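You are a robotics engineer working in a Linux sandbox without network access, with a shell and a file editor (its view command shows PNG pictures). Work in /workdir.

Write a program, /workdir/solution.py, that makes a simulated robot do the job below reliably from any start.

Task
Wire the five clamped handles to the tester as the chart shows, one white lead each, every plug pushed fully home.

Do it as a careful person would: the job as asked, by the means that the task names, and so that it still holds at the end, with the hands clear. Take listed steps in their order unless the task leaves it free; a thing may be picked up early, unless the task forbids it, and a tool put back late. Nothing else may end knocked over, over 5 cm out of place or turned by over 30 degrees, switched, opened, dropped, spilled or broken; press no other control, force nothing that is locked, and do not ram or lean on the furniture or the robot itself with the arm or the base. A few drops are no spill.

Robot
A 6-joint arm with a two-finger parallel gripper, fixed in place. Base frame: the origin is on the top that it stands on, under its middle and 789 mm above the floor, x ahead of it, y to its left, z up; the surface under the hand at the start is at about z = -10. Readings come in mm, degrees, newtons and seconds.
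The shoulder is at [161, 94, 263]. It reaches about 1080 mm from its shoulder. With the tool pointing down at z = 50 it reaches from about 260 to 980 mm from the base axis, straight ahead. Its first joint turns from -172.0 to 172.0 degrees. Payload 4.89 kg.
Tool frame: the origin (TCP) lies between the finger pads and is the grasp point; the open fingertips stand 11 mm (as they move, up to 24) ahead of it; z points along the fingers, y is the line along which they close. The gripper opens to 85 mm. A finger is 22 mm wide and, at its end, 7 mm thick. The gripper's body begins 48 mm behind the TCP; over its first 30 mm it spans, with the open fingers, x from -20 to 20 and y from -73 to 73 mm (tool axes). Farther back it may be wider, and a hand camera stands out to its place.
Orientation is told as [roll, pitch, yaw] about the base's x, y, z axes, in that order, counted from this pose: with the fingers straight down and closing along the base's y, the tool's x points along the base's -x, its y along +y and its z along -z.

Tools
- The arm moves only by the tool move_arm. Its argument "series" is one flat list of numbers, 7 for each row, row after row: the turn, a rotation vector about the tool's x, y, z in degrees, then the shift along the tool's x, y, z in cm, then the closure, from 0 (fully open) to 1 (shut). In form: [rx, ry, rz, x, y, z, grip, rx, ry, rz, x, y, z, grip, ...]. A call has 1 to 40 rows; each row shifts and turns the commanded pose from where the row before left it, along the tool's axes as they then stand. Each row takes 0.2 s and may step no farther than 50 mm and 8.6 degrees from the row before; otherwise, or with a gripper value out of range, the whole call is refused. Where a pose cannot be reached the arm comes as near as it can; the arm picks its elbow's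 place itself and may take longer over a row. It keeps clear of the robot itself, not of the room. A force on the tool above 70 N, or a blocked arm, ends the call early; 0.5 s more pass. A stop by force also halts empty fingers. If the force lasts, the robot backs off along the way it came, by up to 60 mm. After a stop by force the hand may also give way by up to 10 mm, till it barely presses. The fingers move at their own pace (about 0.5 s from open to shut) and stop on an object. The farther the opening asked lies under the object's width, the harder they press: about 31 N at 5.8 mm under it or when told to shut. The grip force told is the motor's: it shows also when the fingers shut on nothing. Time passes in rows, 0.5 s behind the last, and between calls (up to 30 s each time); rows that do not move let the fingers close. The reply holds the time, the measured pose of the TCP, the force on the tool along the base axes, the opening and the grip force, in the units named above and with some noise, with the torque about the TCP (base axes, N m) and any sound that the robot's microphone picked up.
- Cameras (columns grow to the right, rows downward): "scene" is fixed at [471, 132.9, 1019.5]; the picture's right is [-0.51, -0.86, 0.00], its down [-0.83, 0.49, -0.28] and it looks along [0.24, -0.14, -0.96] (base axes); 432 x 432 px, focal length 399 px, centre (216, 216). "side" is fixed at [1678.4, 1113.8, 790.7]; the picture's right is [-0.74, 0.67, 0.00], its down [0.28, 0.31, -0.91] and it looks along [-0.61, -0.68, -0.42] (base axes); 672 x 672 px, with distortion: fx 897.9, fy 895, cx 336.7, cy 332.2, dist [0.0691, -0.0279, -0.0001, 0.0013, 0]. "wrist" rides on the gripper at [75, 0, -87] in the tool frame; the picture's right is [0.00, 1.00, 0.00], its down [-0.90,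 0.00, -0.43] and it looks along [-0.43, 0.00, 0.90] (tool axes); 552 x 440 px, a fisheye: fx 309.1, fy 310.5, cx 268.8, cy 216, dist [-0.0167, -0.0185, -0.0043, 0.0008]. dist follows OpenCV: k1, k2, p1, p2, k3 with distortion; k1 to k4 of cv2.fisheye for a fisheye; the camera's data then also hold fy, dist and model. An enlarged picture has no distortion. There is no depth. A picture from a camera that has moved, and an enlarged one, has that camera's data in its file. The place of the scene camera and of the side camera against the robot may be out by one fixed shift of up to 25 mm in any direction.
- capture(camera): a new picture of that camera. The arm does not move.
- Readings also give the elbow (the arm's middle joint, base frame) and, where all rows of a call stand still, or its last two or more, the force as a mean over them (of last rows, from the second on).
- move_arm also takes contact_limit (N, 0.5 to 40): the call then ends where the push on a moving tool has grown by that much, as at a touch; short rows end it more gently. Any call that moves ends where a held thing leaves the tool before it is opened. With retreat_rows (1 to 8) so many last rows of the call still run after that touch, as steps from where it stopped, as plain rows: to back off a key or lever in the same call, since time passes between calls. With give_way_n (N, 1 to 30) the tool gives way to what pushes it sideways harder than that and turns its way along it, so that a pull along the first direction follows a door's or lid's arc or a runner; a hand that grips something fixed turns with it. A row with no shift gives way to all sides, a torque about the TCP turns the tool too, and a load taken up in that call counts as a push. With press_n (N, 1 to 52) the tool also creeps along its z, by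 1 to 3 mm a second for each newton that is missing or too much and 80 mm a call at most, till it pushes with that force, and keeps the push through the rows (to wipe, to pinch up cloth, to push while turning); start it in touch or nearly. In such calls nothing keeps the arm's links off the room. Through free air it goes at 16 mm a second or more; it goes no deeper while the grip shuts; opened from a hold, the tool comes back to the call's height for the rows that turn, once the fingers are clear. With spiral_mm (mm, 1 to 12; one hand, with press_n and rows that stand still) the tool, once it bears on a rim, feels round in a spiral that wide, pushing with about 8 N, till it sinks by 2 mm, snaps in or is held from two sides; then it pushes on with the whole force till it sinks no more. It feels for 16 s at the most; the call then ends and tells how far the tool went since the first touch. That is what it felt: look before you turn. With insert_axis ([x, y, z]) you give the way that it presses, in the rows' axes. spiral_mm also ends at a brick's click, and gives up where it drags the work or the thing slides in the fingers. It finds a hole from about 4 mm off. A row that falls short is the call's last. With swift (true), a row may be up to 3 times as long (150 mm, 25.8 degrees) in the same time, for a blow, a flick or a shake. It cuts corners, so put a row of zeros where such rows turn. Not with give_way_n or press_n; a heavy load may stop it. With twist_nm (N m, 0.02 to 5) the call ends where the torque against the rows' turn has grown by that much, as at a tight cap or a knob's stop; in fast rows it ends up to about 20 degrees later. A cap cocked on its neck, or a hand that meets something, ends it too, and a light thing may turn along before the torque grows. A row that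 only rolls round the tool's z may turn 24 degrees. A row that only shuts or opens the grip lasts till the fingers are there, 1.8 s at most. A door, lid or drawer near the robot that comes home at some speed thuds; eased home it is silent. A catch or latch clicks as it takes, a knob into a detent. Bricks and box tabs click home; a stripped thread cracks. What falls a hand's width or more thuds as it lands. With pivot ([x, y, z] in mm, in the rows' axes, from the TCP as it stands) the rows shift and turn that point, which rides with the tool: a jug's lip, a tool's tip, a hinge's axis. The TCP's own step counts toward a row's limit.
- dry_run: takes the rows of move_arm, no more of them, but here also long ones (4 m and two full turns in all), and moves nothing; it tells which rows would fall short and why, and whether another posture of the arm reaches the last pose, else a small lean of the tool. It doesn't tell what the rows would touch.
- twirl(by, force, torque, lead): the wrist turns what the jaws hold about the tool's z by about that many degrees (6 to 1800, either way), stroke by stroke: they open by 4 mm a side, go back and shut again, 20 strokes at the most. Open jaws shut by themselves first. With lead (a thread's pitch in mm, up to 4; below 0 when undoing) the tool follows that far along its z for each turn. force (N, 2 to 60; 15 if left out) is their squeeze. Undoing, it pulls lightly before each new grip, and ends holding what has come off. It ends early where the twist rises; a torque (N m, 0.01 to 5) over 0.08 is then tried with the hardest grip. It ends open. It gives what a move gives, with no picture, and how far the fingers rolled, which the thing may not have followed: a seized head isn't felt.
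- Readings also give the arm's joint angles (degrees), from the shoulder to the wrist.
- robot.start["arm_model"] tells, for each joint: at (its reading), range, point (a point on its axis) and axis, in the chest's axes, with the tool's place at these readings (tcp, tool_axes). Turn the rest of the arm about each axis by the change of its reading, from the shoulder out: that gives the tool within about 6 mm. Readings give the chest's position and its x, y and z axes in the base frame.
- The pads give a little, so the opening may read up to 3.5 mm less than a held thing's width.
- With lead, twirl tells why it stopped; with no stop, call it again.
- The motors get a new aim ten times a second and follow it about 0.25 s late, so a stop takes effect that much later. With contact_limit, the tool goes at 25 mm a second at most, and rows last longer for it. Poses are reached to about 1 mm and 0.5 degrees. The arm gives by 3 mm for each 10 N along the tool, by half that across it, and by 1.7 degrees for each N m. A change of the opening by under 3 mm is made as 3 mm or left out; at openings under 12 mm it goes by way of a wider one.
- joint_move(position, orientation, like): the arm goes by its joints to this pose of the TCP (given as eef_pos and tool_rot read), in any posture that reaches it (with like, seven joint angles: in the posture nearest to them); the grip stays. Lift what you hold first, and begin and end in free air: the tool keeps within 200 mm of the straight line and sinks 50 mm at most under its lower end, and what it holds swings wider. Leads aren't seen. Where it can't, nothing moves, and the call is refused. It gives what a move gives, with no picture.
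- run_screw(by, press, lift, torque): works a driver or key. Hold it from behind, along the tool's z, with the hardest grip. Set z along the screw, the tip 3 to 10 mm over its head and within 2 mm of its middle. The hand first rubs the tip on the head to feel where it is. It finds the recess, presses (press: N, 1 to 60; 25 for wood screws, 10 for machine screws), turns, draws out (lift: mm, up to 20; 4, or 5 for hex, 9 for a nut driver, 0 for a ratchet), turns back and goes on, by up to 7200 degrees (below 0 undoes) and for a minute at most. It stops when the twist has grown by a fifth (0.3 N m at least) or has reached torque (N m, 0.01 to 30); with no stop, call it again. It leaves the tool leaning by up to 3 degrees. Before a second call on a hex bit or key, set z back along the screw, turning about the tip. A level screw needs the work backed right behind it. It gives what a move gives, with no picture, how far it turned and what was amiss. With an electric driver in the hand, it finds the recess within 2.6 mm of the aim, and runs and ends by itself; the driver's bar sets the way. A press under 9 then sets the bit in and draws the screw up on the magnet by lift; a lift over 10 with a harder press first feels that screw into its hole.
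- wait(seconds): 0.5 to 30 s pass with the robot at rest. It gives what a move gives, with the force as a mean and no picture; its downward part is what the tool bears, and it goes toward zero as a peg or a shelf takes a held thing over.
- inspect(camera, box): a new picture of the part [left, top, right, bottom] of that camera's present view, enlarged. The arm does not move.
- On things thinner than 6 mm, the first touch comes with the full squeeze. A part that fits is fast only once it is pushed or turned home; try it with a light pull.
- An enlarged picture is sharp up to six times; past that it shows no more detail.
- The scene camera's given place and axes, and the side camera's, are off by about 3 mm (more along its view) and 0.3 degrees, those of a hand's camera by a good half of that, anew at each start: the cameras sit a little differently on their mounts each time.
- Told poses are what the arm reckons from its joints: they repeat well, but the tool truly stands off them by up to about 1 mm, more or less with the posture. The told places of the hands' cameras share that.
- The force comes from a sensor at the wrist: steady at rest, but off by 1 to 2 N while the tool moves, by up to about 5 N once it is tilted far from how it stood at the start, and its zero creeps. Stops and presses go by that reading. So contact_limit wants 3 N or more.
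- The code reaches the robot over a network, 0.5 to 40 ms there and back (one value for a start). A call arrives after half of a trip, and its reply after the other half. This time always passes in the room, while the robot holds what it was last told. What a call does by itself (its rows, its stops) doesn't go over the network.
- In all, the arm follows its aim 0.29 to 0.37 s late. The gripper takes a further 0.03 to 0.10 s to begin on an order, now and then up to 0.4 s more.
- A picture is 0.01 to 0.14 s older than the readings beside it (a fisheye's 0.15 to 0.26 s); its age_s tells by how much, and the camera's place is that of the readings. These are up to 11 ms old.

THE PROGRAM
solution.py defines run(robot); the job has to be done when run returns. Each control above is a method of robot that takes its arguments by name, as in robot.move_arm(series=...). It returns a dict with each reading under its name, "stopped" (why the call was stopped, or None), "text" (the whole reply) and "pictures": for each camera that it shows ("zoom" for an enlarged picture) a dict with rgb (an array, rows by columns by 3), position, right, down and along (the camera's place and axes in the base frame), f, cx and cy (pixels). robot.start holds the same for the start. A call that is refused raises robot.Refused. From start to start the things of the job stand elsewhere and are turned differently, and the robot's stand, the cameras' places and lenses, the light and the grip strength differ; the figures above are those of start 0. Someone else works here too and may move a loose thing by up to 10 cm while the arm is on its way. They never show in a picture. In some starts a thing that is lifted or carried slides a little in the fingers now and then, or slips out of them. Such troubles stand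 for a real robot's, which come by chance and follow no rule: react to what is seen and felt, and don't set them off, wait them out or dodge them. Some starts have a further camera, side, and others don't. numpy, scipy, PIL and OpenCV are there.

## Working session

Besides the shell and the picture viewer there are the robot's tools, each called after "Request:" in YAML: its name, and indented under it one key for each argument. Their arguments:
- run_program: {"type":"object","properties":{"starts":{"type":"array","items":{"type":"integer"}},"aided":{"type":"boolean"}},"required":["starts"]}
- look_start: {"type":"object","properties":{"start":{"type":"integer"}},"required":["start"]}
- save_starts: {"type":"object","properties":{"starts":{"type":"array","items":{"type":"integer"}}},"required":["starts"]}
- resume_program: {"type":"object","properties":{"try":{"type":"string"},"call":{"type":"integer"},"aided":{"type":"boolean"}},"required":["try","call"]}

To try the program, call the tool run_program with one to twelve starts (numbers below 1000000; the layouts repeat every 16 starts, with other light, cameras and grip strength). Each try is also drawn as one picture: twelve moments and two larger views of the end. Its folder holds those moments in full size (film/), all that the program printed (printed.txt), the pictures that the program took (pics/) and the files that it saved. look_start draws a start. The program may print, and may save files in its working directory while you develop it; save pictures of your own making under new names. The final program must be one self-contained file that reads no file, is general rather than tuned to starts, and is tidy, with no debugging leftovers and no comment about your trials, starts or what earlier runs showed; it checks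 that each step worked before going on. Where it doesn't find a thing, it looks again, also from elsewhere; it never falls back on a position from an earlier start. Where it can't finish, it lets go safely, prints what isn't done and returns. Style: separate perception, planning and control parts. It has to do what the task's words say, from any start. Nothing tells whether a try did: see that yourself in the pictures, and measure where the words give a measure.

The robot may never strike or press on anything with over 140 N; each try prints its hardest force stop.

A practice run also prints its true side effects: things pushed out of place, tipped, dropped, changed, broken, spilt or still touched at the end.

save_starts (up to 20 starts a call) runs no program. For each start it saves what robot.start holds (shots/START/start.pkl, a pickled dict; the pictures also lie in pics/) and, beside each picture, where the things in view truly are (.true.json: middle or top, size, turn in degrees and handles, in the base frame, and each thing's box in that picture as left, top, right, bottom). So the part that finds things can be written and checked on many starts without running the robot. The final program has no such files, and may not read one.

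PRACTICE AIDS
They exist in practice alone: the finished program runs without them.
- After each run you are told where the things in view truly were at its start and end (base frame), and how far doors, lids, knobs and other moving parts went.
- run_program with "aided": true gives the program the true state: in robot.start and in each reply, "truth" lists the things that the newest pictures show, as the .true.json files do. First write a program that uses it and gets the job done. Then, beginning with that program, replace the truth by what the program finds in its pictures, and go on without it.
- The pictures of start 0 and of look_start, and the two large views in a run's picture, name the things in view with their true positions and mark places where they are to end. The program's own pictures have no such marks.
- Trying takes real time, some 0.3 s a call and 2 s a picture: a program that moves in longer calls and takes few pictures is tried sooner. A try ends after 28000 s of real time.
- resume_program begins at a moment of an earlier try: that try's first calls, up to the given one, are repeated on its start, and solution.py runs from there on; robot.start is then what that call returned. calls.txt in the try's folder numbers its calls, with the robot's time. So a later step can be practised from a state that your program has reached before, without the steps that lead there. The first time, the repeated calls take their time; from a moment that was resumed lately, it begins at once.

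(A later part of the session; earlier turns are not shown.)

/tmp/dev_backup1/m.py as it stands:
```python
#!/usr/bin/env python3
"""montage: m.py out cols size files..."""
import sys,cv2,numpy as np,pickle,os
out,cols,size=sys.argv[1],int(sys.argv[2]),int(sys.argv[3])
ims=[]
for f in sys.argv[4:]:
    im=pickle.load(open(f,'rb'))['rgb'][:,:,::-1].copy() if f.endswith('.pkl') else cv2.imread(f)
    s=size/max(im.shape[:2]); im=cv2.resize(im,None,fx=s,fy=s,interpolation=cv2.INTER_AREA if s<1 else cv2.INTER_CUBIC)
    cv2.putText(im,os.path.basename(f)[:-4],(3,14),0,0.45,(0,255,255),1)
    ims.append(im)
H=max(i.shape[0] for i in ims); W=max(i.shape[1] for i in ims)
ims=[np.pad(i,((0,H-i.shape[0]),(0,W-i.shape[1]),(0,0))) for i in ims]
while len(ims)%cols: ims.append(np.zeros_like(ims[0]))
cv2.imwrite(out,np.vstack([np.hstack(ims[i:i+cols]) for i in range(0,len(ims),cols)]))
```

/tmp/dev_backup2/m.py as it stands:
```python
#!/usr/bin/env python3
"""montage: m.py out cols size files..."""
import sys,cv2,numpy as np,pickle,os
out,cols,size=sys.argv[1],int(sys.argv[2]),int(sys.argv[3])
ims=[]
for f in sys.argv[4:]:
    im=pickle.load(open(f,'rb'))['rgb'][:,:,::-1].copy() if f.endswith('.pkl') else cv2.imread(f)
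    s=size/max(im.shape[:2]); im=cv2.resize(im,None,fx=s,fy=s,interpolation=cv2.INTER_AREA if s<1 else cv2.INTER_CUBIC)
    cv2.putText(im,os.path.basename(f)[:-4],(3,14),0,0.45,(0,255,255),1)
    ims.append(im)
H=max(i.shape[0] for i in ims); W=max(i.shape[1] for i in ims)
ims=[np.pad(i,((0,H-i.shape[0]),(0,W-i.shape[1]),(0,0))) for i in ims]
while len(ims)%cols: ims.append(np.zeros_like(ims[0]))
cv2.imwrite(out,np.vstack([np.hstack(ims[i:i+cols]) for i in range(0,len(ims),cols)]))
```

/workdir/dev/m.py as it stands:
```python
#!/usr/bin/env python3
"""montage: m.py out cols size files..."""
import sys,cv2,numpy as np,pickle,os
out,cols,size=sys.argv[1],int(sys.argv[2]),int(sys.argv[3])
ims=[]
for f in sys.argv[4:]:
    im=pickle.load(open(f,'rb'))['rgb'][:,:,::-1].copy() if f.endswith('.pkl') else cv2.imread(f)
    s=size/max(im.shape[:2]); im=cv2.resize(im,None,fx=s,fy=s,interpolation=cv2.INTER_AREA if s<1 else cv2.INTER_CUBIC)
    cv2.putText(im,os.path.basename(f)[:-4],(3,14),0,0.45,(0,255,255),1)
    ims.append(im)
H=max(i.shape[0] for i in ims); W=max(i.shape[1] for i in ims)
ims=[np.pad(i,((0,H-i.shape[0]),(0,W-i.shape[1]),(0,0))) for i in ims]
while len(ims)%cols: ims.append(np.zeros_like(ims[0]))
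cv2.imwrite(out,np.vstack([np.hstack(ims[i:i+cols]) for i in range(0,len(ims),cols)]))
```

```bash
cd /workdir && sed -n '/plug_advance @119/,/#136/p' runs/023_start44/log.txt | cut -c1-260; ls runs/023_start44/*.pkl | sed -n '/s119/,/s140/p'
```

```text
   <plug_advance @119 (0.10 0.67) TRUE [ 0.4 -0.2  0.4] tilt 3 
      #120 t250.4 r343 n3  [63.2 18.9 92.6] F [ 0.8 -0.1 -1.8] g 12.1 J6 101.1
      #121 t251.7 r345 n3  [64.1 18.7 92.6] F [ 0.7 -0.3 -2.1] g 12.1 J6 101.1
      #122 t253.4 r348 n9 4.0 [64.3 19.1 88.3] F [ 0.9 -2.4 -1.1] g 12.1 J6 101.2 stopped in row 6: touch
      #123 t257.8 r356 n2  [64.1 17.9 82.4] F [ 0.8 -1.7 -0.5] g 12.1 J6 102.0 the tool went since the first touch: [-0.9, -0.5, -5.3] stopped in row 2: it sank and bears again, or is held from two sides
   ><find_socket @123 ([ 0.3 -0.7 -2.1] [[ 0.6  0.6 -0.6]
 [ 0.4 -0.8 -0.4]
 [-0.7 -0.  -0.7]])  
      #124 t259.1 r357 n3  [64.1 17.3 82.7] F [-1.7  2.5  6.7] g 12.1 J6 101.6
      #125 t260.4 r358 n3  [63.6 17.3 82.5] F [-2.   3.2 12.2] g 12.1 J6 100.8
      #126 t261.7 r360 n3  [63.9 17.4 82.1] F [-2.1  3.2 16.9] g 12.1 J6 100.8
      #127 t263.0 r362 n3  [64.  17.5 80.8] F [-2.7  3.7 17.2] g 12.1 J6 100.9 heard: snap
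      #128 t264.2 r365 n3  [63.7 17.5 80.2] F [-0.8  5.4 20.5] g 12.1 J6 100.9
      #129 t265.6 r367 n3  [64.1 18.7 79. ] F [-0.5  2.6 23.6] g 12.1 J6 102.1
      #130 t267.0 r370 n4  [63.4 16.7 80.6] F [ 0.1  3.2 23.3] g 12.1 J6 100.3
      #131 t268.1 r372 n2  [63.5 17.3 80.2] F [-0.3  0.2 24.8] g 12.1 J6 100.9
      #132 t269.6 r374 n4  [63.6 17.2 80.8] F [-0.  -0.8  0.8] g 12.1 J6 101.0
   <push_home @132  seated 3 tip [ 6.9  0.  -1.6] 
      #133 t270.7 r375 n1  [63.3 16.6 80.4] F [ 0.2 -0.9 -1.4] g 25.9 J6 100.9
      #134 t272.2 r376 n4  [ 74.8  80.8 113.1] F [ 0.5 -0.7 -2.2] g 25.9 J6 107.9
  ><plug_in @134 (Pose([ 513.5 -496.2   71.2] 134.0) Pose([-2.1  0.  25.4] 44.3))  
 ><connect_port @136 (Pose([ 513.5 -496.2   71.2] 134.0) Pose([-2.1  0.  25.4] 44.3))  
      #137 t274.9 r380 n9  [-135.    11.7  310.3] F [0.8 0.6 0.5] g 25.9 J6 62.7
  <look_over @139 (P(-143,93 h158 c177))  
 <find_free_end @139 P(-143,93 h158 c177)  
 >connect_handle @139
      #140 t278.6 r384 n12  [-148.    94.2   55.7] F [ 1.1 -0.3  0.3] g 25.9 J6 7.8
   <nose_up @142 0.03 TRUE [1.5 0.6 0.6] tilt 90 
      #143 t280.3 r388 n4  [-150.5   95.6   44.4] F [ 1.  -0.2 -0.8] g 25.9 J6 8.9
      #144 t281.2 r389 n1  [-149.6   95.3   40. ] F [ 0.   0.1 -1. ] g 25.9 J6 8.9
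      #145 t284.1 r391 n14 4.0 [-150.    95.6   26.2] F [ 0.9  0.4 -0.2] g 25.9 J6 8.9 stopped in row 12: touch
      #146 t285.0 r391 n1  [-150.3   94.6   27. ] F [ 0.7  0.5 -0.8] g 25.9 J6 8.7
      #147 t286.1 r393 n1  [-150.4   94.6   27.1] F [ 0.4 -0.  -0.5] g 12.1 J6 8.7
   <close_on @147  move(-141,92 h158 z[ 0.5 -0.2 -0.9] w12 o26 c0 cost1.4) Pose([ 2.1  0.  23.2] 120.3) 
      #148 t287.1 r396 n2  [-150.7   94.5   50.9] F [ 0.7  1.  -1.7] g 12.1 J6 8.7
  ><pick @148 None  
      #149 t289.7 r403 n9  [-117.3  110.1   41. ] F [ 0.7 -0.2 -0.3] g 12.1 J6 -63.0
      #150 t292.6 r411 n12 4.0 [-117.2  109.7   27. ] F [ 0.6 -0.3  0.9] g 12.1 J6 -62.9 stopped in row 12: touch
      #151 t293.5 r412 n1  [-117.1  109.8   27.7] F [ 0.3 -0.3 -0.2] g 12.1 J6 -62.9
      #152 t294.6 r415 n1  [-117.1  109.8   27.7] F [ 0.3 -0.2 -0.1] g 25.9 J6 -62.9
      #153 t296.3 r416 n5  [-117.9  110.5   98.2] F [ 0.2  0.3 -1.2] g 25.9 J6 -62.8
   ><put_down @153 [ 453.  -306.3   -3.6]  
   <nose_up @155 0.00 TRUE [1.5 1.6 0.6] tilt 90 
      #156 t299.0 r420 n8  [-111.   116.4   53.3] F [0.1 0.1 0.3] g 25.9 J6 -22.2
    <nose_up @158 1.72 TRUE [1.4 0.5 0.6] tilt 90 
      #159 t301.4 r425 n8  [-95.8 118.9  54.5] F [ 0.3 -1.1  0.2] g 25.9 J6 -11.3
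    <nose_up @161 -0.28 TRUE [0.2 0.3 0.6] tilt 90 
      #162 t302.8 r429 n3  [-96.5 119.   42.3] F [-0.  -1.   0.7] g 25.9 J6 -12.0
      #163 t303.7 r429 n1  [-96.6 118.3  39.1] F [ 0.3 -0.8  1. ] g 25.9 J6 -11.9
      #164 t306.7 r432 n14 4.0 [-96.  118.   24.5] F [-0.1 -1.3  1.9] g 25.9 J6 -11.9 stopped in row 12: touch
      #165 t307.6 r433 n1  [-96.8 119.1  25.5] F [ 0.5 -1.   0.4] g 25.9 J6 -11.6
      #166 t308.6 r434 n1  [-96.8 119.1  25.5] F [ 0.2 -0.6  1.4] g 12.1 J6 -11.6
    <close_on @166  SLANT(-112,115 h-168 z[-0.7 -0.1 -0.7] w12 o26 c0 cost0.0) Pose([-2.4 -0.  25.1] 44.6) 
      #167 t309.8 r437 n2  [-96.7 119.   49.6] F [ 0.1 -1.1  0. ] g 12.1 J6 -11.6
   ><pick @167 None  
  ><regrip @167 None  
      #168 t335.5 r504 n27 10.0 [ -61.3 -121.6  232.1] F [ 0.2 -0.5  1.7] g 12.1 J6 -145.1
  >plug_in @168
   <plug_advance @169 (0.10 0.52) TRUE [1.3 0.4 0. ] tilt 5 
      #170 t337.0 r507 n3  [ -60.2 -121.6  224.3] F [ 0.4 -0.6  0.9] g 12.1 J6 -145.1
      #171 t338.3 r509 n3  [ -60.5 -122.8  225.5] F [ 0.3 -0.4  1.8] g 12.1 J6 -145.1
      #172 t339.6 r510 n3  [ -60.5 -122.8  225.4] F [-0.2 -0.5  1.5] g 12.1 J6 -145.1
      #173 t341.6 r513 n9 4.0 [ -59.6 -122.   219.2] F [-0.5  0.7  2.5] g 12.1 J6 -145.1 stopped in row 8: touch
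      #174 t347.6 r522 n2  [ -60.  -121.4  211.6] F [ 0.  -0.6  1.2] g 12.1 J6 -147.0 the tool went since the first touch: [0.2, 0.9, -7.5] stopped in row 2: it sank and bears again, or is held from two sides
   ><find_socket @174 ([-0.5 -0.2  1.5] [[-0.5 -0.7  0.5]
 [-0.5  0.7  0.5]
 [-0.7  0.  -0.7]])  
      #175 t349.1 r524 n4  [ -59.5 -120.   212.3] F [-1.1 -1.9  9.6] g 12.1 J6 -145.1
      #176 t350.4 r526 n3  [ -59.5 -119.8  212.4] F [-3.  -3.6 14.5] g 12.1 J6 -145.1
      #177 t351.7 r528 n3  [ -59.6 -120.   210.9] F [ 0.2 -3.1 19.5] g 12.1 J6 -144.8 heard: snap
      #178 t353.0 r530 n3  [ -59.3 -120.   210.5] F [-3.7 -4.8 24.4] g 12.1 J6 -145.1
      #179 t354.2 r532 n3  [ -59.3 -121.2  209.3] F [-1.  -1.4 26.1] g 12.1 J6 -146.7
      #180 t355.8 r535 n4  [ -59.6 -119.7  210.7] F [-1.8 -4.7 26.5] g 12.1 J6 -143.4
      #181 t357.0 r537 n3  [ -59.5 -121.   209.6] F [-0.8 -2.7 25.4] g 12.1 J6 -145.1
      #182 t358.3 r539 n3  [ -59.5 -121.   209.6] F [ 0.2 -0.2  1.6] g 12.1 J6 -145.1
   <push_home @182  seated 4 tip [10.6  0.7 -1.1] 
      #183 t359.4 r540 n1  [ -59.5 -121.   209.6] F [ 0.6 -0.2  1.6] g 25.9 J6 -145.1
      #184 t360.9 r541 n4  [ -59.8 -186.1  242. ] F [ 0.5 -0.4  1.5] g 25.9 J6 -148.6
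  ><plug_in @184 (Pose([ 329.3 -514.7  200. ] 134.4) Pose([-2.3 -0.  25.2] 44.6))  
 ><connect_handle @186 None  
><wire @186 None  
Port 2 is wired.
>wire @186
 >pick_loose_lead @186
      #187 t364.6 r544 n14  [244.7 138.6 300.4] F [ 0.3  0.4 -1. ] g 25.9 J6 -60.6
  <look_over @189 (P(228,98 h104 c351+) P(366,13 h-8 c351+) P(279,50 h92 c351+) P(323,127 h80 c354+) P(363,120 h80 c354+) P(316,17 h73 c351+))  
  <next_lead @189 P(228,98 h104 c351+)  
      #190 t371.0 r551 n21  [229.7  80.6  56.6] F [ 0.4 -1.1  2.3] g 25.9 J6 44.0
   <nose_up @192 -1.45 TRUE [-0.2 -0.1  0.6] tilt 90 
      #193 t372.4 r554 n3  [229.8  81.7  44.8] F [-0.2 -1.   2.8] g 25.9 J6 44.0
      #194 t373.4 r554 n1  [230.4  82.   41.4] F [ 0.8 -0.5  1.7] g 25.9 J6 44.4
      #195 t376.5 r556 n14 4.0 [230.6  81.4  25.8] F [ 0.2 -0.2  2.9] g 25.9 J6 44.6 stopped in row 13: touch
      #196 t377.4 r557 n1  [229.7  81.8  26.9] F [0.4 0.3 1.8] g 25.9 J6 44.1
      #197 t378.5 r558 n1  [229.7  81.8  26.8] F [ 0.7 -0.   1.6] g 12.4 J6 44.0
   <close_on @197  SLANT(229,98 h104 z[-0.1  0.7 -0.7] w12 o26 c0 cost4.7) Pose([-3.6  0.  25.8] 43.5) 
      #198 t379.6 r560 n2  [229.5  81.9  51.1] F [ 0.3 -0.2  1.2] g 12.4 J6 44.1
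  ><pick @198 None  
 ><pick_loose_lead @198 True  
 >connect_port @198
  >lay_out @198
      #199 t383.7 r570 n17  [210.1  94.6 450. ] F [ 0.7  0.3 -1.1] g 12.4 J6 59.9
      #200 t390.5 r582 n30  [ 21.  137.8 195.5] F [0.6 1.5 0. ] g 12.1 J6 103.5
  <lay_out @201  x-210 side 1 tail [-223.6  115.7] 
      #202 t394.3 r591 n15  [ 4.5 20.2 98.7] F [-0.  -0.7 -0.7] g 12.1 J6 100.1
  >plug_in @202
   <plug_advance @203 (0.30 0.70) TRUE [ 0.7 -0.4 -0.3] tilt 4 
      #204 t395.8 r595 n3  [ 3.2 19.9 92.7] F [-0.  -0.7 -1. ] g 12.1 J6 100.3
      #205 t397.8 r599 n9 4.0 [ 3.8 19.5 86.2] F [ 2.2 -2.2 -2.4] g 12.1 J6 100.4 stopped in row 8: touch
      #206 t403.1 r607 n2  [ 4.5 20.1 79.8] F [ 0.3 -0.7 -0.9] g 12.1 J6 102.5 the tool went since the first touch: [1.0, 0.1, -4.7] heard: snap stopped in row 2: it sank and bears again, or is held from two sides
   ><find_socket @206 ([-0.5 -0.5 -1. ] [[ 0.6  0.6 -0.5]
 [ 0.4 -0.8 -0.4]
 [-0.7  0.  -0.7]])  
      #207 t404.4 r609 n3  [ 4.2 19.2 80.1] F [-1.3  3.2  6.5] g 12.1 J6 100.5
      #208 t405.7 r611 n3  [ 4.5 20.4 78.4] F [-2.8  3.4 11.1] g 12.1 J6 102.0
      #209 t407.1 r615 n4  [ 3.5 18.3 80.2] F [-1.6  4.7 15.8] g 12.1 J6 99.0
      #210 t408.4 r617 n3  [ 4.4 19.3 79.4] F [-3.   1.8 20.7] g 12.1 J6 100.2
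      #211 t409.7 r618 n3  [ 4.3 19.3 79.4] F [ 0.2 -0.8 -0.6] g 12.1 J6 100.2
   <push_home @211  seated 5 tip [ 8.1 -1.  -0.7] 
      #212 t410.8 r620 n1  [ 4.3 19.3 79.4] F [ 0.3 -0.3 -1. ] g 25.9 J6 100.2
      #213 t412.3 r621 n4  [ 15.5  82.8 111.8] F [ 0.1 -0.7 -1.1] g 25.9 J6 107.8
  ><plug_in @213 (Pose([ 471.2 -454.6   69.8] 133.8) Pose([-3.4  0.  26. ] 43.5))  
 ><connect_port @215 (Pose([ 471.2 -454.6   69.8] 133.8) Pose([-3.4  0.  26. ] 43.5))  
      #216 t415.0 r624 n9  [-195.9    3.9  310.2] F [ 0.4  1.  -0.1] g 25.9 J6 57.6
  <look_over @218 (P(-221,104 h167 c105))  
 <find_free_end @218 P(-221,104 h167 c105)  
 >connect_handle @218
      #219 t418.5 r627 n13  [-206.5  101.7   55.3] F [ 0.7 -0.7  1.5] g 25.9 J6 -1.7
   <nose_up @221 -21.77 TRUE [-0.1  0.2  4.6] tilt 68 
      #222 t420.1 r630 n4  [-206.7   99.8   44.7] F [ 0.6 -0.3  1.1] g 25.9 J6 -1.8
      #223 t421.0 r631 n1  [-208.   100.    40.7] F [-0.1 -0.1  0.9] g 25.9 J6 -1.8
      #224 t423.9 r633 n14 4.0 [-209.   100.1   26.3] F [ 0.3 -0.3  1.6] g 25.9 J6 -1.8 stopped in row 12: touch
      #225 t424.8 r633 n1  [-208.    99.9   27.2] F [0.8 0.6 0.9] g 25.9 J6 -1.8
      #226 t425.9 r635 n1  [-208.    99.9   27.2] F [0.7 0.3 0.6] g 12.1 J6 -1.8
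   <close_on @226  SLANT(-219,103 h166 z[-0.4  0.1 -0.9] w12 o26 c0 cost0.2) Pose([ 3.3  0.  19.9] 43.3) 
      #227 t427.0 r637 n2  [-208.2   99.8   51.6] F [-0.4  0.2  0.4] g 12.1 J6 -1.8
  ><pick @227 None  
  ><regrip @227 None  
      #228 t454.8 r697 n32 10.0 [ 120.3 -115.4  232. ] F [-0.3 -0.4  1.1] g 12.1 J6 -134.7
  >plug_in @228
   <plug_advance @229 (-0.40 0.49) TRUE [0.7 0.  0.1] tilt 0 
      #230 t456.4 r701 n3  [ 121.5 -113.9  224.9] F [ 0.6 -0.8  1.7] g 12.1 J6 -134.7
      #231 t458.4 r705 n9 4.0 [ 121.4 -113.9  217.9] F [0.4 0.1 3.2] g 12.1 J6 -134.7 stopped in row 8: touch
      #232 t464.1 r716 n2  [ 120.9 -113.7  211.4] F [ 0.1 -0.3  2.4] g 12.1 J6 -135.0 the tool went since the first touch: [-0.3, 0.2, -6.3] heard: snap stopped in row 2: it sank and bears again, or is held from two sides
   ><find_socket @232 ([-0.1 -1.   1.7] [[-0.5 -0.7  0.5]
 [-0.5  0.7  0.5]
 [-0.7 -0.  -0.7]])  
      #233 t465.6 r718 n4  [ 120.6 -113.5  211.2] F [-2.3 -0.3 10.1] g 12.1 J6 -134.8
      #234 t466.9 r721 n3  [ 120.3 -114.2  210. ] F [ 2.4 -4.3 13.1] g 12.1 J6 -135.9
      #235 t468.2 r723 n3  [ 120.5 -112.8  210.6] F [-1.7 -1.8 19.4] g 12.1 J6 -133.6
      #236 t469.3 r725 n2  [ 120.2 -113.4  210.4] F [-0.1 -3.5 21.5] g 12.1 J6 -134.5
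      #237 t470.6 r726 n3  [ 120.3 -113.5  210.4] F [ 0.7 -0.7  2. ] g 12.1 J6 -134.5
   <push_home @237  seated 6 tip [ 9.3 -0.7 -0.6] 
      #238 t471.7 r727 n1  [ 120.2 -113.4  210.4] F [ 0.3 -0.5  1.7] g 25.9 J6 -134.5
      #239 t473.2 r728 n4  [ 119.8 -178.7  242.1] F [-0.1  0.3  1.9] g 25.9 J6 -138.3
  ><plug_in @239 (Pose([ 466.8 -630.8  200.8] 133.3) Pose([ 3.   0.  19.6] 43.3))  
 ><connect_handle @241 None  
><wire @241 None  
Port 3 is wired.
>wire @241
 >pick_loose_lead @241
      #242 t476.7 r732 n13  [245.  138.1 300.8] F [ 0.9  0.2 -1.3] g 25.9 J6 -60.7
  <look_over @244 (P(272,47 h102 c351+) P(324,126 h80 c354+) P(314,17 h73 c348+) P(363,119 h77 c354+))  
  <next_lead @244 P(324,126 h80 c354+)  
      #245 t483.5 r738 n23  [319.6 126.6  55.8] F [1.  0.4 0.6] g 25.9 J6 94.8
   <nose_up @247 2.80 TRUE [1.1 0.  0.6] tilt 90 
      #248 t485.1 r741 n3  [321.1 126.4  43.4] F [ 1.8  0.2 -0.4] g 25.9 J6 94.8
      #249 t486.0 r741 n1  [321.5 126.6  40.6] F [ 0.6  0.8 -1.3] g 25.9 J6 94.7
      #250 t489.0 r743 n14 4.0 [321.5 126.3  25.5] F [0.1 0.8 1.1] g 25.9 J6 94.7 stopped in row 12: touch
      #251 t490.1 r743 n1  [321.2 125.7  26.4] F [ 0.9  0.1 -0.1] g 25.9 J6 94.3
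      #252 t491.2 r744 n1  [321.2 125.9  26.4] F [0.3 0.9 0. ] g 12.8 J6 94.3
   <close_on @252  move(324,126 h80 z[ 0.1 -0.  -1. ] w12 o26 c0 cost1.1) Pose([ 0.3  0.  20. ] 93.0) 
      #253 t492.3 r747 n2  [321.3 125.8  50. ] F [ 1.5  0.9 -0.9] g 12.8 J6 94.3
  ><pick @253 None  
 ><pick_loose_lead @253 True  
 >connect_port @253
  >lay_out @253
      #254 t496.2 r756 n16  [210.5  94.3 449.9] F [ 0.2  1.1 -1.4] g 12.4 J6 90.8
      #255 t504.9 r769 n40  [-110.3   79.   275.4] F [0.6 0.  0.3] g 12.4 J6 -143.9
      #256 t506.8 r773 n6  [-50.   90.  211.4] F [ 0.1 -0.1 -0.7] g 12.4 J6 -122.7
  <lay_out @257  x-280 side -1 tail [-317.5   85.2] 
      #258 t509.0 r777 n7  [ 10.5 102.1  40.5] F [ 1.2  0.  -0.6] g 12.4 J6 -135.9
      #259 t511.8 r782 n12 4.0 [ 10.4 101.3  27.6] F [1.2 0.3 0. ] g 12.1 J6 -135.9 stopped in row 11: touch
      #260 t512.7 r783 n1  [ 10.4 101.4  28.5] F [ 1.1  0.4 -1.2] g 12.1 J6 -135.9
      #261 t513.8 r784 n1  [ 10.3 101.4  28.5] F [ 0.9  0.5 -0.9] g 25.9 J6 -136.1
      #262 t515.5 r785 n5  [ 10.4 101.5  98.6] F [ 1.2  0.4 -1.3] g 25.9 J6 -136.1
   ><put_down @262 [ 531.3 -397.6   -2. ]  
   <nose_up @264 -10.05 TRUE [3.1 0.4 2.6] tilt 79 
      #265 t517.8 r788 n7  [  1.1 112.1  55.2] F [ 0.5 -0.2 -1.8] g 25.9 J6 -131.8
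    <nose_up @267 -11.01 TRUE [1.5 0.3 2.6] tilt 79 
      #268 t519.3 r790 n3  [  1.1 112.1  43.5] F [ 1.1  0.1 -0.9] g 25.9 J6 -131.8
      #269 t520.1 r790 n1  [  1.2 113.3  40.5] F [ 1.  -0.4 -1.1] g 25.9 J6 -131.7
      #270 t523.2 r792 n14 4.0 [  1.4 113.3  25.6] F [ 1.2 -0.3 -0.6] g 25.9 J6 -131.7 stopped in row 12: touch
      #271 t524.0 r792 n1  [  1.2 112.3  26.9] F [ 1.1 -0.6 -2. ] g 25.9 J6 -132.4
      #272 t525.1 r793 n1  [  1.1 112.2  26.9] F [ 0.9 -0.3 -2.1] g 12.1 J6 -132.4
    <close_on @272  SLANT(9,102 h-52 z[ 0.4 -0.5 -0.8] w12 o26 c0 cost0.1) Pose([ 0.5 -0.  22.9] 44.4) 
      #273 t526.2 r795 n2  [  1.1 112.1  50.3] F [ 0.6 -0.1 -2. ] g 12.1 J6 -132.4
   ><pick @273 None  
  ><regrip @273 None  
  >lay_out @273
      #274 t530.2 r803 n16  [  2.4  94.  449.8] F [ 1.   1.4 -0.9] g 12.1 J6 -138.9
      #275 t538.9 r822 n40  [-183.9  141.3  305.9] F [1.1 0.2 0.2] g 12.1 J6 130.1
      #276 t541.6 r827 n10  [-40.5 133.4 193.3] F [1.1 0.6 0. ] g 12.1 J6 101.8
  <lay_out @277  x-270 side 1 tail [-291.2   90.8] 
      #278 t545.4 r836 n15  [-57.8  15.4  99.9] F [ 0.3 -1.1 -1.5] g 12.1 J6 100.3
  >plug_in @278
   <plug_advance @279 (1.20 0.70) TRUE [ 1.6 -0.5  0.4] tilt 1 
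      #280 t546.9 r839 n3  [-58.   15.2  94.4] F [ 0.1 -0.4 -1.4] g 12.1 J6 100.3
      #281 t548.9 r842 n9 4.0 [-57.4  15.4  87.8] F [ 1.2 -1.3 -1.4] g 12.1 J6 100.4 stopped in row 7: touch
      #282 t553.5 r849 n2  [-56.8  15.2  80.6] F [ 1.5 -1.2 -2.5] g 12.1 J6 100.9 the tool went since the first touch: [0.5, 0.1, -5.0] heard: snap stopped in row 2: it sank and bears again, or is held from two sides
   ><find_socket @282 ([-0.2 -0.4 -1.4] [[ 0.6  0.6 -0.6]
 [ 0.4 -0.8 -0.4]
 [-0.7  0.  -0.7]])  
      #283 t555.0 r852 n4  [-56.6  14.4  80.8] F [-0.6  5.1  6.3] g 12.1 J6 100.1
      #284 t556.2 r854 n3  [-56.9  16.   79.8] F [-3.2  1.4 11.3] g 12.1 J6 102.0
      #285 t557.7 r856 n4  [-56.9  13.8  80.9] F [-0.6  3.9 16.1] g 12.1 J6 99.5
      #286 t559.0 r858 n3  [-56.6  14.5  80.1] F [-0.7  3.  18. ] g 12.1 J6 100.5
      #287 t560.3 r859 n3  [-56.6  14.5  80.2] F [ 1.9  0.3 -5.1] g 12.1 J6 100.3
   <push_home @287  seated 7 tip [ 8.9 -1.2 -0.8] 
      #288 t561.4 r860 n1  [-56.9  14.5  81.1] F [ 1.7 -0.5 -2.2] g 25.9 J6 100.3
      #289 t562.9 r861 n4  [-45.   78.4 113. ] F [ 1.3 -0.5 -2.2] g 25.9 J6 108.8
  ><plug_in @289 (Pose([ 423.1 -416.9   70.6] 134.4) Pose([ 1.4  0.  23.8] 44.4))  
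 ><connect_port @291 (Pose([ 423.1 -416.9   70.6] 134.4) Pose([ 1.4  0.  23.8] 44.4))  
      #292 t566.0 r864 n11  [-249.2  -71.   291.3] F [ 0.9  0.8 -0.3] g 25.9 J6 37.8
  <look_over @294 (P(-287,90 h134 c183))  
 <find_free_end @294 P(-287,90 h134 c183)  
 >connect_handle @294
      #295 t568.8 r867 n9  [-278.9   79.7   55.6] F [ 1.  -0.2  0.6] g 25.9 J6 13.7
   <nose_up @297 2.98 TRUE [0.7 0.3 1.6] tilt 94 
      #298 t570.4 r869 n4  [-272.    79.2   46. ] F [ 1.1 -0.   0.5] g 25.9 J6 18.7
      #299 t571.3 r870 n1  [-272.1   79.1   43.1] F [ 1.2 -0.5  0.8] g 25.9 J6 18.7
      #300 t574.2 r871 n14 4.0 [-272.5   78.8   27.8] F [ 0.9 -0.1  1.5] g 25.9 J6 18.6 stopped in row 12: touch
      #301 t575.1 r872 n1  [-272.4   78.8   28.8] F [ 0.9 -0.1  1. ] g 25.9 J6 18.6
      #302 t576.2 r873 n1  [-272.4   78.8   28.8] F [1.  0.1 1.3] g 12.4 J6 18.6
   <close_on @302  SLANT(-285,87 h135 z[-0.5  0.3 -0.8] w12 o26 c0 cost3.0) Pose([-0.5 -0.  26.9] 58.1) 
      #303 t577.3 r875 n2  [-271.8   78.3   53.3] F [ 1.1 -0.1  0.2] g 12.4 J6 18.6
  ><pick @303 None  
  ><regrip @303 None  
      #304 t603.9 r928 n36 10.0 [-116.1 -126.   229.8] F [ 0.5 -1.6  1.9] g 12.4 J6 -162.6
  >plug_in @304
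   <plug_advance @305 (0.80 0.57) TRUE [ 0.4 -0.4  0.7] tilt 2 
      #306 t605.4 r931 n3  [-117.  -126.5  223.4] F [ 1.1 -1.2  2. ] g 12.4 J6 -162.7
      #307 t606.7 r933 n3  [-116.1 -125.1  223.4] F [ 1.  -1.4  1.6] g 12.4 J6 -162.6
      #308 t608.0 r934 n3  [-116.7 -125.   223.4] F [ 1.2 -1.1  2. ] g 12.4 J6 -162.6
      #309 t610.0 r937 n9 4.0 [-116.3 -125.1  216.2] F [ 2.  -1.3  2.5] g 12.4 J6 -162.7 stopped in row 8: touch
      #310 t614.7 r944 n2  [-114.9 -125.5  207. ] F [ 1.7 -0.6  2.6] g 12.4 J6 -163.0 the tool went since the first touch: [0.6, -0.9, -8.7] heard: snap stopped in row 2: it sank and bears again, or is held from two sides
   ><find_socket @310 ([ 0.1 -1.6  2. ] [[-0.3 -0.8  0.5]
 [-0.4  0.5  0.7]
 [-0.8 -0.  -0.5]])  
      #311 t616.0 r946 n3  [-114.9 -124.6  207.4] F [-0.6 -2.9 12. ] g 12.4 J6 -162.5
      #312 t617.3 r947 n3  [-114.5 -125.9  206.7] F [-0.2 -2.4 20.3] g 12.4 J6 -164.1
      #313 t618.8 r950 n4  [-115.4 -123.8  208.3] F [ 0.6 -5.  21.1] g 12.1 J6 -161.6
      #314 t620.1 r951 n3  [-115.4 -124.5  207.5] F [ 1.7 -3.3 24.8] g 12.1 J6 -162.4
      #315 t621.4 r953 n3  [-115.3 -124.5  207.5] F [ 1.1 -1.7  2.4] g 12.1 J6 -162.3
   <push_home @315  seated 8 tip [11.2  1.4 -0.8] 
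      #316 t622.5 r954 n1  [-115.3 -124.5  207.4] F [ 0.9 -1.5  1.9] g 25.9 J6 -162.3
      #317 t623.9 r954 n4  [-103.5 -188.2  239.9] F [ 0.8 -1.7  2. ] g 25.9 J6 -164.0
  ><plug_in @317 (Pose([ 285.9 -479.5  197.9] 147.8) Pose([ 0.2 -0.  27.3] 58.1))  
 ><connect_handle @319 None  
><wire @319 None  
Port 4 is wired.
>wire @319
 >pick_loose_lead @319
      #320 t627.9 r958 n15  [244.1 138.9 300. ] F [ 0.7 -0.3 -0.6] g 25.9 J6 -60.8
  <look_over @322 (P(257,55 h87 c351+) P(292,40 h59 c351+))  
  <next_lead @322 P(257,55 h87 c351+)  
      #323 t634.0 r964 n22  [256.4  59.5  56.3] F [ 0.7 -0.3 -0.2] g 25.9 J6 87.8
   <nose_up @325 -0.91 TRUE [ 1.9 -0.1  0.6] tilt 90 
      #326 t635.7 r967 n3  [258.2  59.7  43.4] F [ 1.  -0.  -0.9] g 25.9 J6 87.6
      #327 t636.5 r967 n1  [258.2  58.9  40.5] F [ 1.4  0.3 -0.5] g 25.9 J6 88.2
      #328 t639.8 r969 n14 4.0 [258.3  59.3  25.4] F [0.2 0.3 0.7] g 25.9 J6 88.2 stopped in row 14: touch
      #329 t640.7 r970 n1  [257.4  59.6  26.5] F [ 0.5  0.7 -0.5] g 25.9 J6 87.7
      #330 t641.8 r971 n1  [257.3  59.6  26.6] F [ 0.2  0.5 -0.2] g 12.1 J6 87.7
   <close_on @330  move(258,55 h86 z[-0.  -0.3 -1. ] w12 o26 c0 cost0.4) Pose([ 0.4  0.  21. ] 104.2) 
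      #331 t642.8 r973 n2  [257.9  59.6  50.4] F [ 1.3 -0.1 -2. ] g 12.1 J6 87.7
  ><pick @331 None  
 ><pick_loose_lead @331 True  
 >connect_port @331
  >lay_out @331
      #332 t646.8 r980 n16  [210.8  94.2 450. ] F [ 0.9  0.5 -1. ] g 12.1 J6 85.2
      #333 t655.5 r997 n40  [-133.1   83.6  255.9] F [0.6 0.7 0.1] g 12.1 J6 -130.9
      #334 t657.2 r1000 n5  [-99.6  91.1 218.2] F [ 0.8  0.  -0.5] g 12.1 J6 -123.7
  <lay_out @335  x-330 side -1 tail [-245.7   92.1] 
      #336 t659.4 r1006 n7  [-46.3 109.1  40.8] F [ 1.4 -0.3 -0.4] g 12.1 J6 -153.8
      #337 t662.2 r1011 n12 4.0 [-45.9 109.1  26.9] F [ 0.6 -0.1  0.6] g 12.1 J6 -153.8 stopped in row 12: touch
      #338 t663.1 r1012 n1  [-46.1 109.1  27.9] F [ 0.6 -0.4  0.3] g 12.1 J6 -153.8
      #339 t664.2 r1014 n1  [-46.  109.1  27.9] F [ 0.8 -0.2  0. ] g 25.9 J6 -153.8
      #340 t665.9 r1016 n5  [-46.  109.1  97.9] F [ 1.6  0.3 -0.9] g 25.9 J6 -153.8
   ><put_down @340 [ 494.5 -349.9   -3.2]  
   <nose_up @342 0.00 TRUE [ 3.1 -1.5  1.6] tilt 90 
      #343 t674.9 r1023 n40  [-62.3 116.3  56.7] F [ 1.6 -0.3 -1.6] g 25.9 J6 154.5
      #344 t676.2 r1024 n3  [-62.9 114.9  55.4] F [ 1.  -0.2 -1.1] g 25.9 J6 161.6
    <nose_up @346 -0.35 TRUE [1.6 0.1 1.6] tilt 90 
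      #347 t677.6 r1027 n3  [-61.6 114.   43.6] F [ 1.2  0.5 -0.7] g 25.9 J6 161.5
      #348 t678.5 r1027 n1  [-60.5 113.8  40.7] F [ 1.2  0.7 -1.3] g 25.9 J6 161.5
      #349 t681.6 r1030 n14 4.0 [-61.4 114.   25.7] F [ 1.7 -0.2 -0.4] g 25.9 J6 161.5 stopped in row 13: touch
      #350 t682.5 r1030 n1  [-60.9 113.9  26.7] F [ 1.3 -0.6 -0.7] g 25.9 J6 161.1
      #351 t683.6 r1032 n1  [-61.  113.9  26.6] F [ 1.  -0.5 -1.2] g 12.1 J6 161.1
    <close_on @351  SLANT(-47,116 h6 z[ 0.6  0.1 -0.8] w12 o26 c0 cost1.0) Pose([-0.  0. 25.] 54.8) 
      #352 t684.7 r1034 n2  [-60.8 114.   50.7] F [ 0.6  0.2 -1.9] g 12.1 J6 161.1
   ><pick @352 None  
  ><regrip @352 None  
  >lay_out @352
      #353 t688.6 r1043 n16  [-61.1  95.5 450.4] F [ 0.7  0.8 -0.9] g 12.1 J6 161.4
      #354 t694.1 r1055 n24  [-99.8 135.1 199.7] F [ 0.7  0.9 -0.2] g 12.1 J6 101.1
  <lay_out @355  x-330 side 1 tail [-321.6  102.6] 
      #356 t698.1 r1066 n16  [-118.1   19.5   97.7] F [ 0.4 -1.1 -2.4] g 12.1 J6 108.3
  >plug_in @356
   <plug_advance @357 (0.30 0.72) TRUE [1.9 0.1 0.1] tilt 2 
      #358 t699.6 r1070 n3  [-117.3   20.3   91.4] F [ 0.1 -1.4 -1. ] g 12.1 J6 107.9
      #359 t701.4 r1074 n9 4.0 [-116.6   19.7   86.3] F [ 1.5 -2.5 -1.7] g 12.1 J6 107.8 stopped in row 7: touch
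      #360 t704.8 r1080 n2  [-115.4   19.7   80.9] F [ 1.  -2.2 -0.5] g 12.1 J6 109.7 the tool went since the first touch: [0.3, -0.8, -5.1] stopped in row 2: it sank and bears again, or is held from two sides
   ><find_socket @360 ([-0.9 -1.1 -1. ] [[ 0.5  0.6 -0.7]
 [ 0.4 -0.8 -0.5]
 [-0.8 -0.  -0.6]])  
      #361 t706.1 r1082 n3  [-115.6   18.7   80.9] F [-0.5  2.6  7.3] g 12.1 J6 108.1
      #362 t707.2 r1083 n2  [-115.8   18.8   79.7] F [-1.   2.1  8.2] g 12.1 J6 107.9
      #363 t708.5 r1085 n3  [-116.    18.7   78.3] F [-1.7  2.3 11.1] g 12.1 J6 107.2 heard: snap
      #364 t709.8 r1087 n3  [-115.9   18.9   78.1] F [-1.   1.7 16.7] g 12.1 J6 107.8
      #365 t711.1 r1090 n3  [-115.4   19.8   77.4] F [-1.8  1.8 17.7] g 12.1 J6 109.6
      #366 t712.5 r1093 n4  [-115.9   18.2   78.7] F [-3.3  1.3 19.7] g 12.1 J6 106.5
      #367 t713.6 r1095 n2  [-115.8   18.9   78.2] F [-2.5 -1.2 21.2] g 12.1 J6 107.7
      #368 t714.9 r1096 n3  [-115.9   18.9   78.2] F [ 0.3 -1.4 -1.3] g 12.1 J6 107.7
   <push_home @368  seated 9 tip [ 7.8 -1.6 -0.9] 
      #369 t716.0 r1098 n1  [-115.9   18.9   78.2] F [ 0.4 -1.8 -1.5] g 25.9 J6 107.6
      #370 t717.5 r1099 n4  [-104.9   82.6  111.1] F [ 1.  -1.5 -2.1] g 25.9 J6 117.9
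  ><plug_in @370 (Pose([ 382.5 -373.5   68.6] 144.7) Pose([ 0.2  0.  25.2] 54.8))  
 ><connect_port @372 (Pose([ 382.5 -373.5   68.6] 144.7) Pose([ 0.2  0.  25.2] 54.8))  
      #373 t723.1 r1103 n23  [-271.2  165.5  292.7] F [ 1.   1.2 -1. ] g 25.9 J6 -53.9
  <look_over @375 (P(-305,97 h130 c204))  
 <find_free_end @375 P(-305,97 h130 c204)  
 >connect_handle @375
      #376 t727.4 r1108 n17  [-296.    85.4   55.5] F [ 1.  -0.2  0.6] g 25.9 J6 14.7
   <nose_up @378 -0.74 TRUE [0.6 0.2 0.6] tilt 90 
      #379 t728.8 r1111 n3  [-294.6   86.4   43.9] F [0.6 0.2 1.4] g 25.9 J6 14.7
      #380 t729.7 r1111 n1  [-294.5   86.2   40.9] F [1.2 0.7 1.7] g 25.9 J6 14.9
      #381 t732.6 r1113 n14 4.0 [-293.6   85.9   25.9] F [0.5 0.5 2.2] g 25.9 J6 14.9 stopped in row 12: touch
      #382 t733.5 r1113 n1  [-294.4   86.    26.9] F [ 1.1 -0.2  1.2] g 25.9 J6 14.4
      #383 t734.6 r1115 n1  [-294.4   86.    26.9] F [ 0.6 -0.7  1.5] g 12.1 J6 14.4
   <close_on @383  SLANT(-304,97 h130 z[-0.4  0.4 -0.8] w12 o26 c0 cost0.9) Pose([ 0.1 -0.  25.4] 54.2) 
      #384 t735.7 r1117 n2  [-294.9   86.1   50.6] F [1.4 0.6 1. ] g 12.1 J6 14.4
  ><pick @384 None  
  ><regrip @384 None  
      #385 t763.2 r1182 n37 10.0 [   0.7 -122.9  231. ] F [ 0.4 -1.3  1.6] g 12.1 J6 -148.8
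  >plug_in @385
   <plug_advance @386 (-0.30 0.62) TRUE [ 0.5 -0.   0.5] tilt 1 
      #387 t764.7 r1186 n3  [  -0.8 -123.6  224. ] F [ 1.2 -1.3  2.4] g 12.1 J6 -148.9
      #388 t766.0 r1188 n3  [   1.2 -122.8  222.7] F [ 0.3 -0.9  2. ] g 12.1 J6 -148.3
      #389 t767.3 r1190 n3  [   0.2 -123.9  222.8] F [ 0.8 -0.6  2.9] g 12.1 J6 -148.4
      #390 t769.3 r1193 n9 4.0 [   0.3 -123.3  216.6] F [ 1.1 -0.3  2.8] g 12.1 J6 -148.4 stopped in row 8: touch
      #391 t774.7 r1206 n2  [   0.3 -123.   208. ] F [ 1.6 -0.1  3.5] g 12.1 J6 -150.0 the tool went since the first touch: [0.3, 0.4, -8.6] heard: snap stopped in row 2: it sank and bears again, or is held from two sides
   ><find_socket @391 ([ 0.2 -1.   2.9] [[-0.4 -0.7  0.5]
 [-0.4  0.7  0.6]
 [-0.8  0.  -0.6]])  
      #392 t776.0 r1209 n3  [   0.6 -122.5  208.4] F [-1.  -4.3  9.7] g 12.1 J6 -148.4
      #393 t777.2 r1211 n3  [   0.8 -123.1  207.8] F [-2.1 -0.3 16.8] g 12.1 J6 -149.8
      #394 t778.5 r1214 n3  [   0.5 -121.6  209.2] F [-0.1 -4.6 21.4] g 12.1 J6 -147.0
      #395 t779.6 r1217 n2  [   0.7 -122.1  208.5] F [-0.1 -3.2 24. ] g 12.1 J6 -148.2
      #396 t780.9 r1218 n3  [   0.6 -122.1  208.5] F [ 0.8 -1.2  1.9] g 12.1 J6 -148.4
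   <push_home @396  seated 10 tip [ 9.9  0.3 -1.2] 
      #397 t782.0 r1221 n1  [   0.6 -122.1  208.4] F [ 0.7 -1.2  1.7] g 25.9 J6 -148.4
      #398 t783.5 r1223 n4  [   1.3 -187.1  240.6] F [ 0.6 -0.5  1.4] g 25.9 J6 -151.4
  ><plug_in @398 (Pose([ 372.8 -556.2  198.9] 144.0) Pose([-0.2  0.  25.2] 54.2))  
 ><connect_handle @400 None  
><wire @400 None  
Port 5 is wired.
      #401 t786.5 r1227 n11  [-149.3  110.6  400.1] F [ 0.5  0.5 -0.9] g 25.9 J6 -102.6
<withdraw @401   
runs/023_start44/s119_wrist_plug_in.pkl
runs/023_start44/s135_side_overview.pkl
runs/023_start44/s136_scene_overview.pkl
runs/023_start44/s138_wrist_look_over.pkl
runs/023_start44/s139_wrist_look_over.pkl
runs/023_start44/s141_wrist_pick.pkl
runs/023_start44/s142_wrist_pick.pkl
runs/023_start44/s154_wrist_regrip.pkl
runs/023_start44/s155_wrist_regrip.pkl
runs/023_start44/s157_wrist_pick.pkl
runs/023_start44/s158_wrist_pick.pkl
runs/023_start44/s160_wrist_pick.pkl
runs/023_start44/s161_wrist_pick.pkl
runs/023_start44/s169_wrist_plug_in.pkl
runs/023_start44/s185_side_overview.pkl
runs/023_start44/s186_scene_overview.pkl
runs/023_start44/s188_wrist_look_over.pkl
runs/023_start44/s189_wrist_look_over.pkl
runs/023_start44/s191_wrist_pick.pkl
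runs/023_start44/s192_wrist_pick.pkl
runs/023_start44/s201_wrist_lay_out.pkl
runs/023_start44/s203_wrist_plug_in.pkl
runs/023_start44/s214_side_overview.pkl
runs/023_start44/s215_scene_overview.pkl
runs/023_start44/s217_wrist_look_over.pkl
runs/023_start44/s218_wrist_look_over.pkl
runs/023_start44/s220_wrist_pick.pkl
runs/023_start44/s221_wrist_pick.pkl
runs/023_start44/s229_wrist_plug_in.pkl
runs/023_start44/s240_side_overview.pkl
runs/023_start44/s241_scene_overview.pkl
runs/023_start44/s243_wrist_look_over.pkl
runs/023_start44/s244_wrist_look_over.pkl
runs/023_start44/s246_wrist_pick.pkl
runs/023_start44/s247_wrist_pick.pkl
runs/023_start44/s257_wrist_lay_out.pkl
runs/023_start44/s263_wrist_regrip.pkl
runs/023_start44/s264_wrist_regrip.pkl
runs/023_start44/s266_wrist_pick.pkl
runs/023_start44/s267_wrist_pick.pkl
runs/023_start44/s277_wrist_lay_out.pkl
runs/023_start44/s279_wrist_plug_in.pkl
runs/023_start44/s290_side_overview.pkl
runs/023_start44/s291_scene_overview.pkl
runs/023_start44/s293_wrist_look_over.pkl
runs/023_start44/s294_wrist_look_over.pkl
runs/023_start44/s296_wrist_pick.pkl
runs/023_start44/s297_wrist_pick.pkl
runs/023_start44/s305_wrist_plug_in.pkl
runs/023_start44/s318_side_overview.pkl
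runs/023_start44/s319_scene_overview.pkl
runs/023_start44/s321_wrist_look_over.pkl
runs/023_start44/s322_wrist_look_over.pkl
runs/023_start44/s324_wrist_pick.pkl
runs/023_start44/s325_wrist_pick.pkl
runs/023_start44/s335_wrist_lay_out.pkl
runs/023_start44/s341_wrist_regrip.pkl
runs/023_start44/s342_wrist_regrip.pkl
runs/023_start44/s345_wrist_pick.pkl
runs/023_start44/s346_wrist_pick.pkl
runs/023_start44/s355_wrist_lay_out.pkl
runs/023_start44/s357_wrist_plug_in.pkl
runs/023_start44/s371_side_overview.pkl
runs/023_start44/s372_scene_overview.pkl
runs/023_start44/s374_wrist_look_over.pkl
runs/023_start44/s375_wrist_look_over.pkl
runs/023_start44/s377_wrist_pick.pkl
runs/023_start44/s378_wrist_pick.pkl
runs/023_start44/s386_wrist_plug_in.pkl
runs/023_start44/s399_side_overview.pkl
runs/023_start44/s400_scene_overview.pkl
runs/023_start44/s402_side_overview.pkl
runs/023_start44/s403_scene_overview.pkl
runs/023_start44/start.pkl
```

```bash
cd /workdir && python3 dev/m.py v/a.png 3 520 runs/023_start44/s119_*.pkl runs/023_start44/s135_*.pkl runs/023_start44/s136_*.pkl runs/023_start44/s139_*.pkl runs/023_start44/s402_*.pkl runs/023_start44/s403_*.pkl
```

```text
(no output)
```

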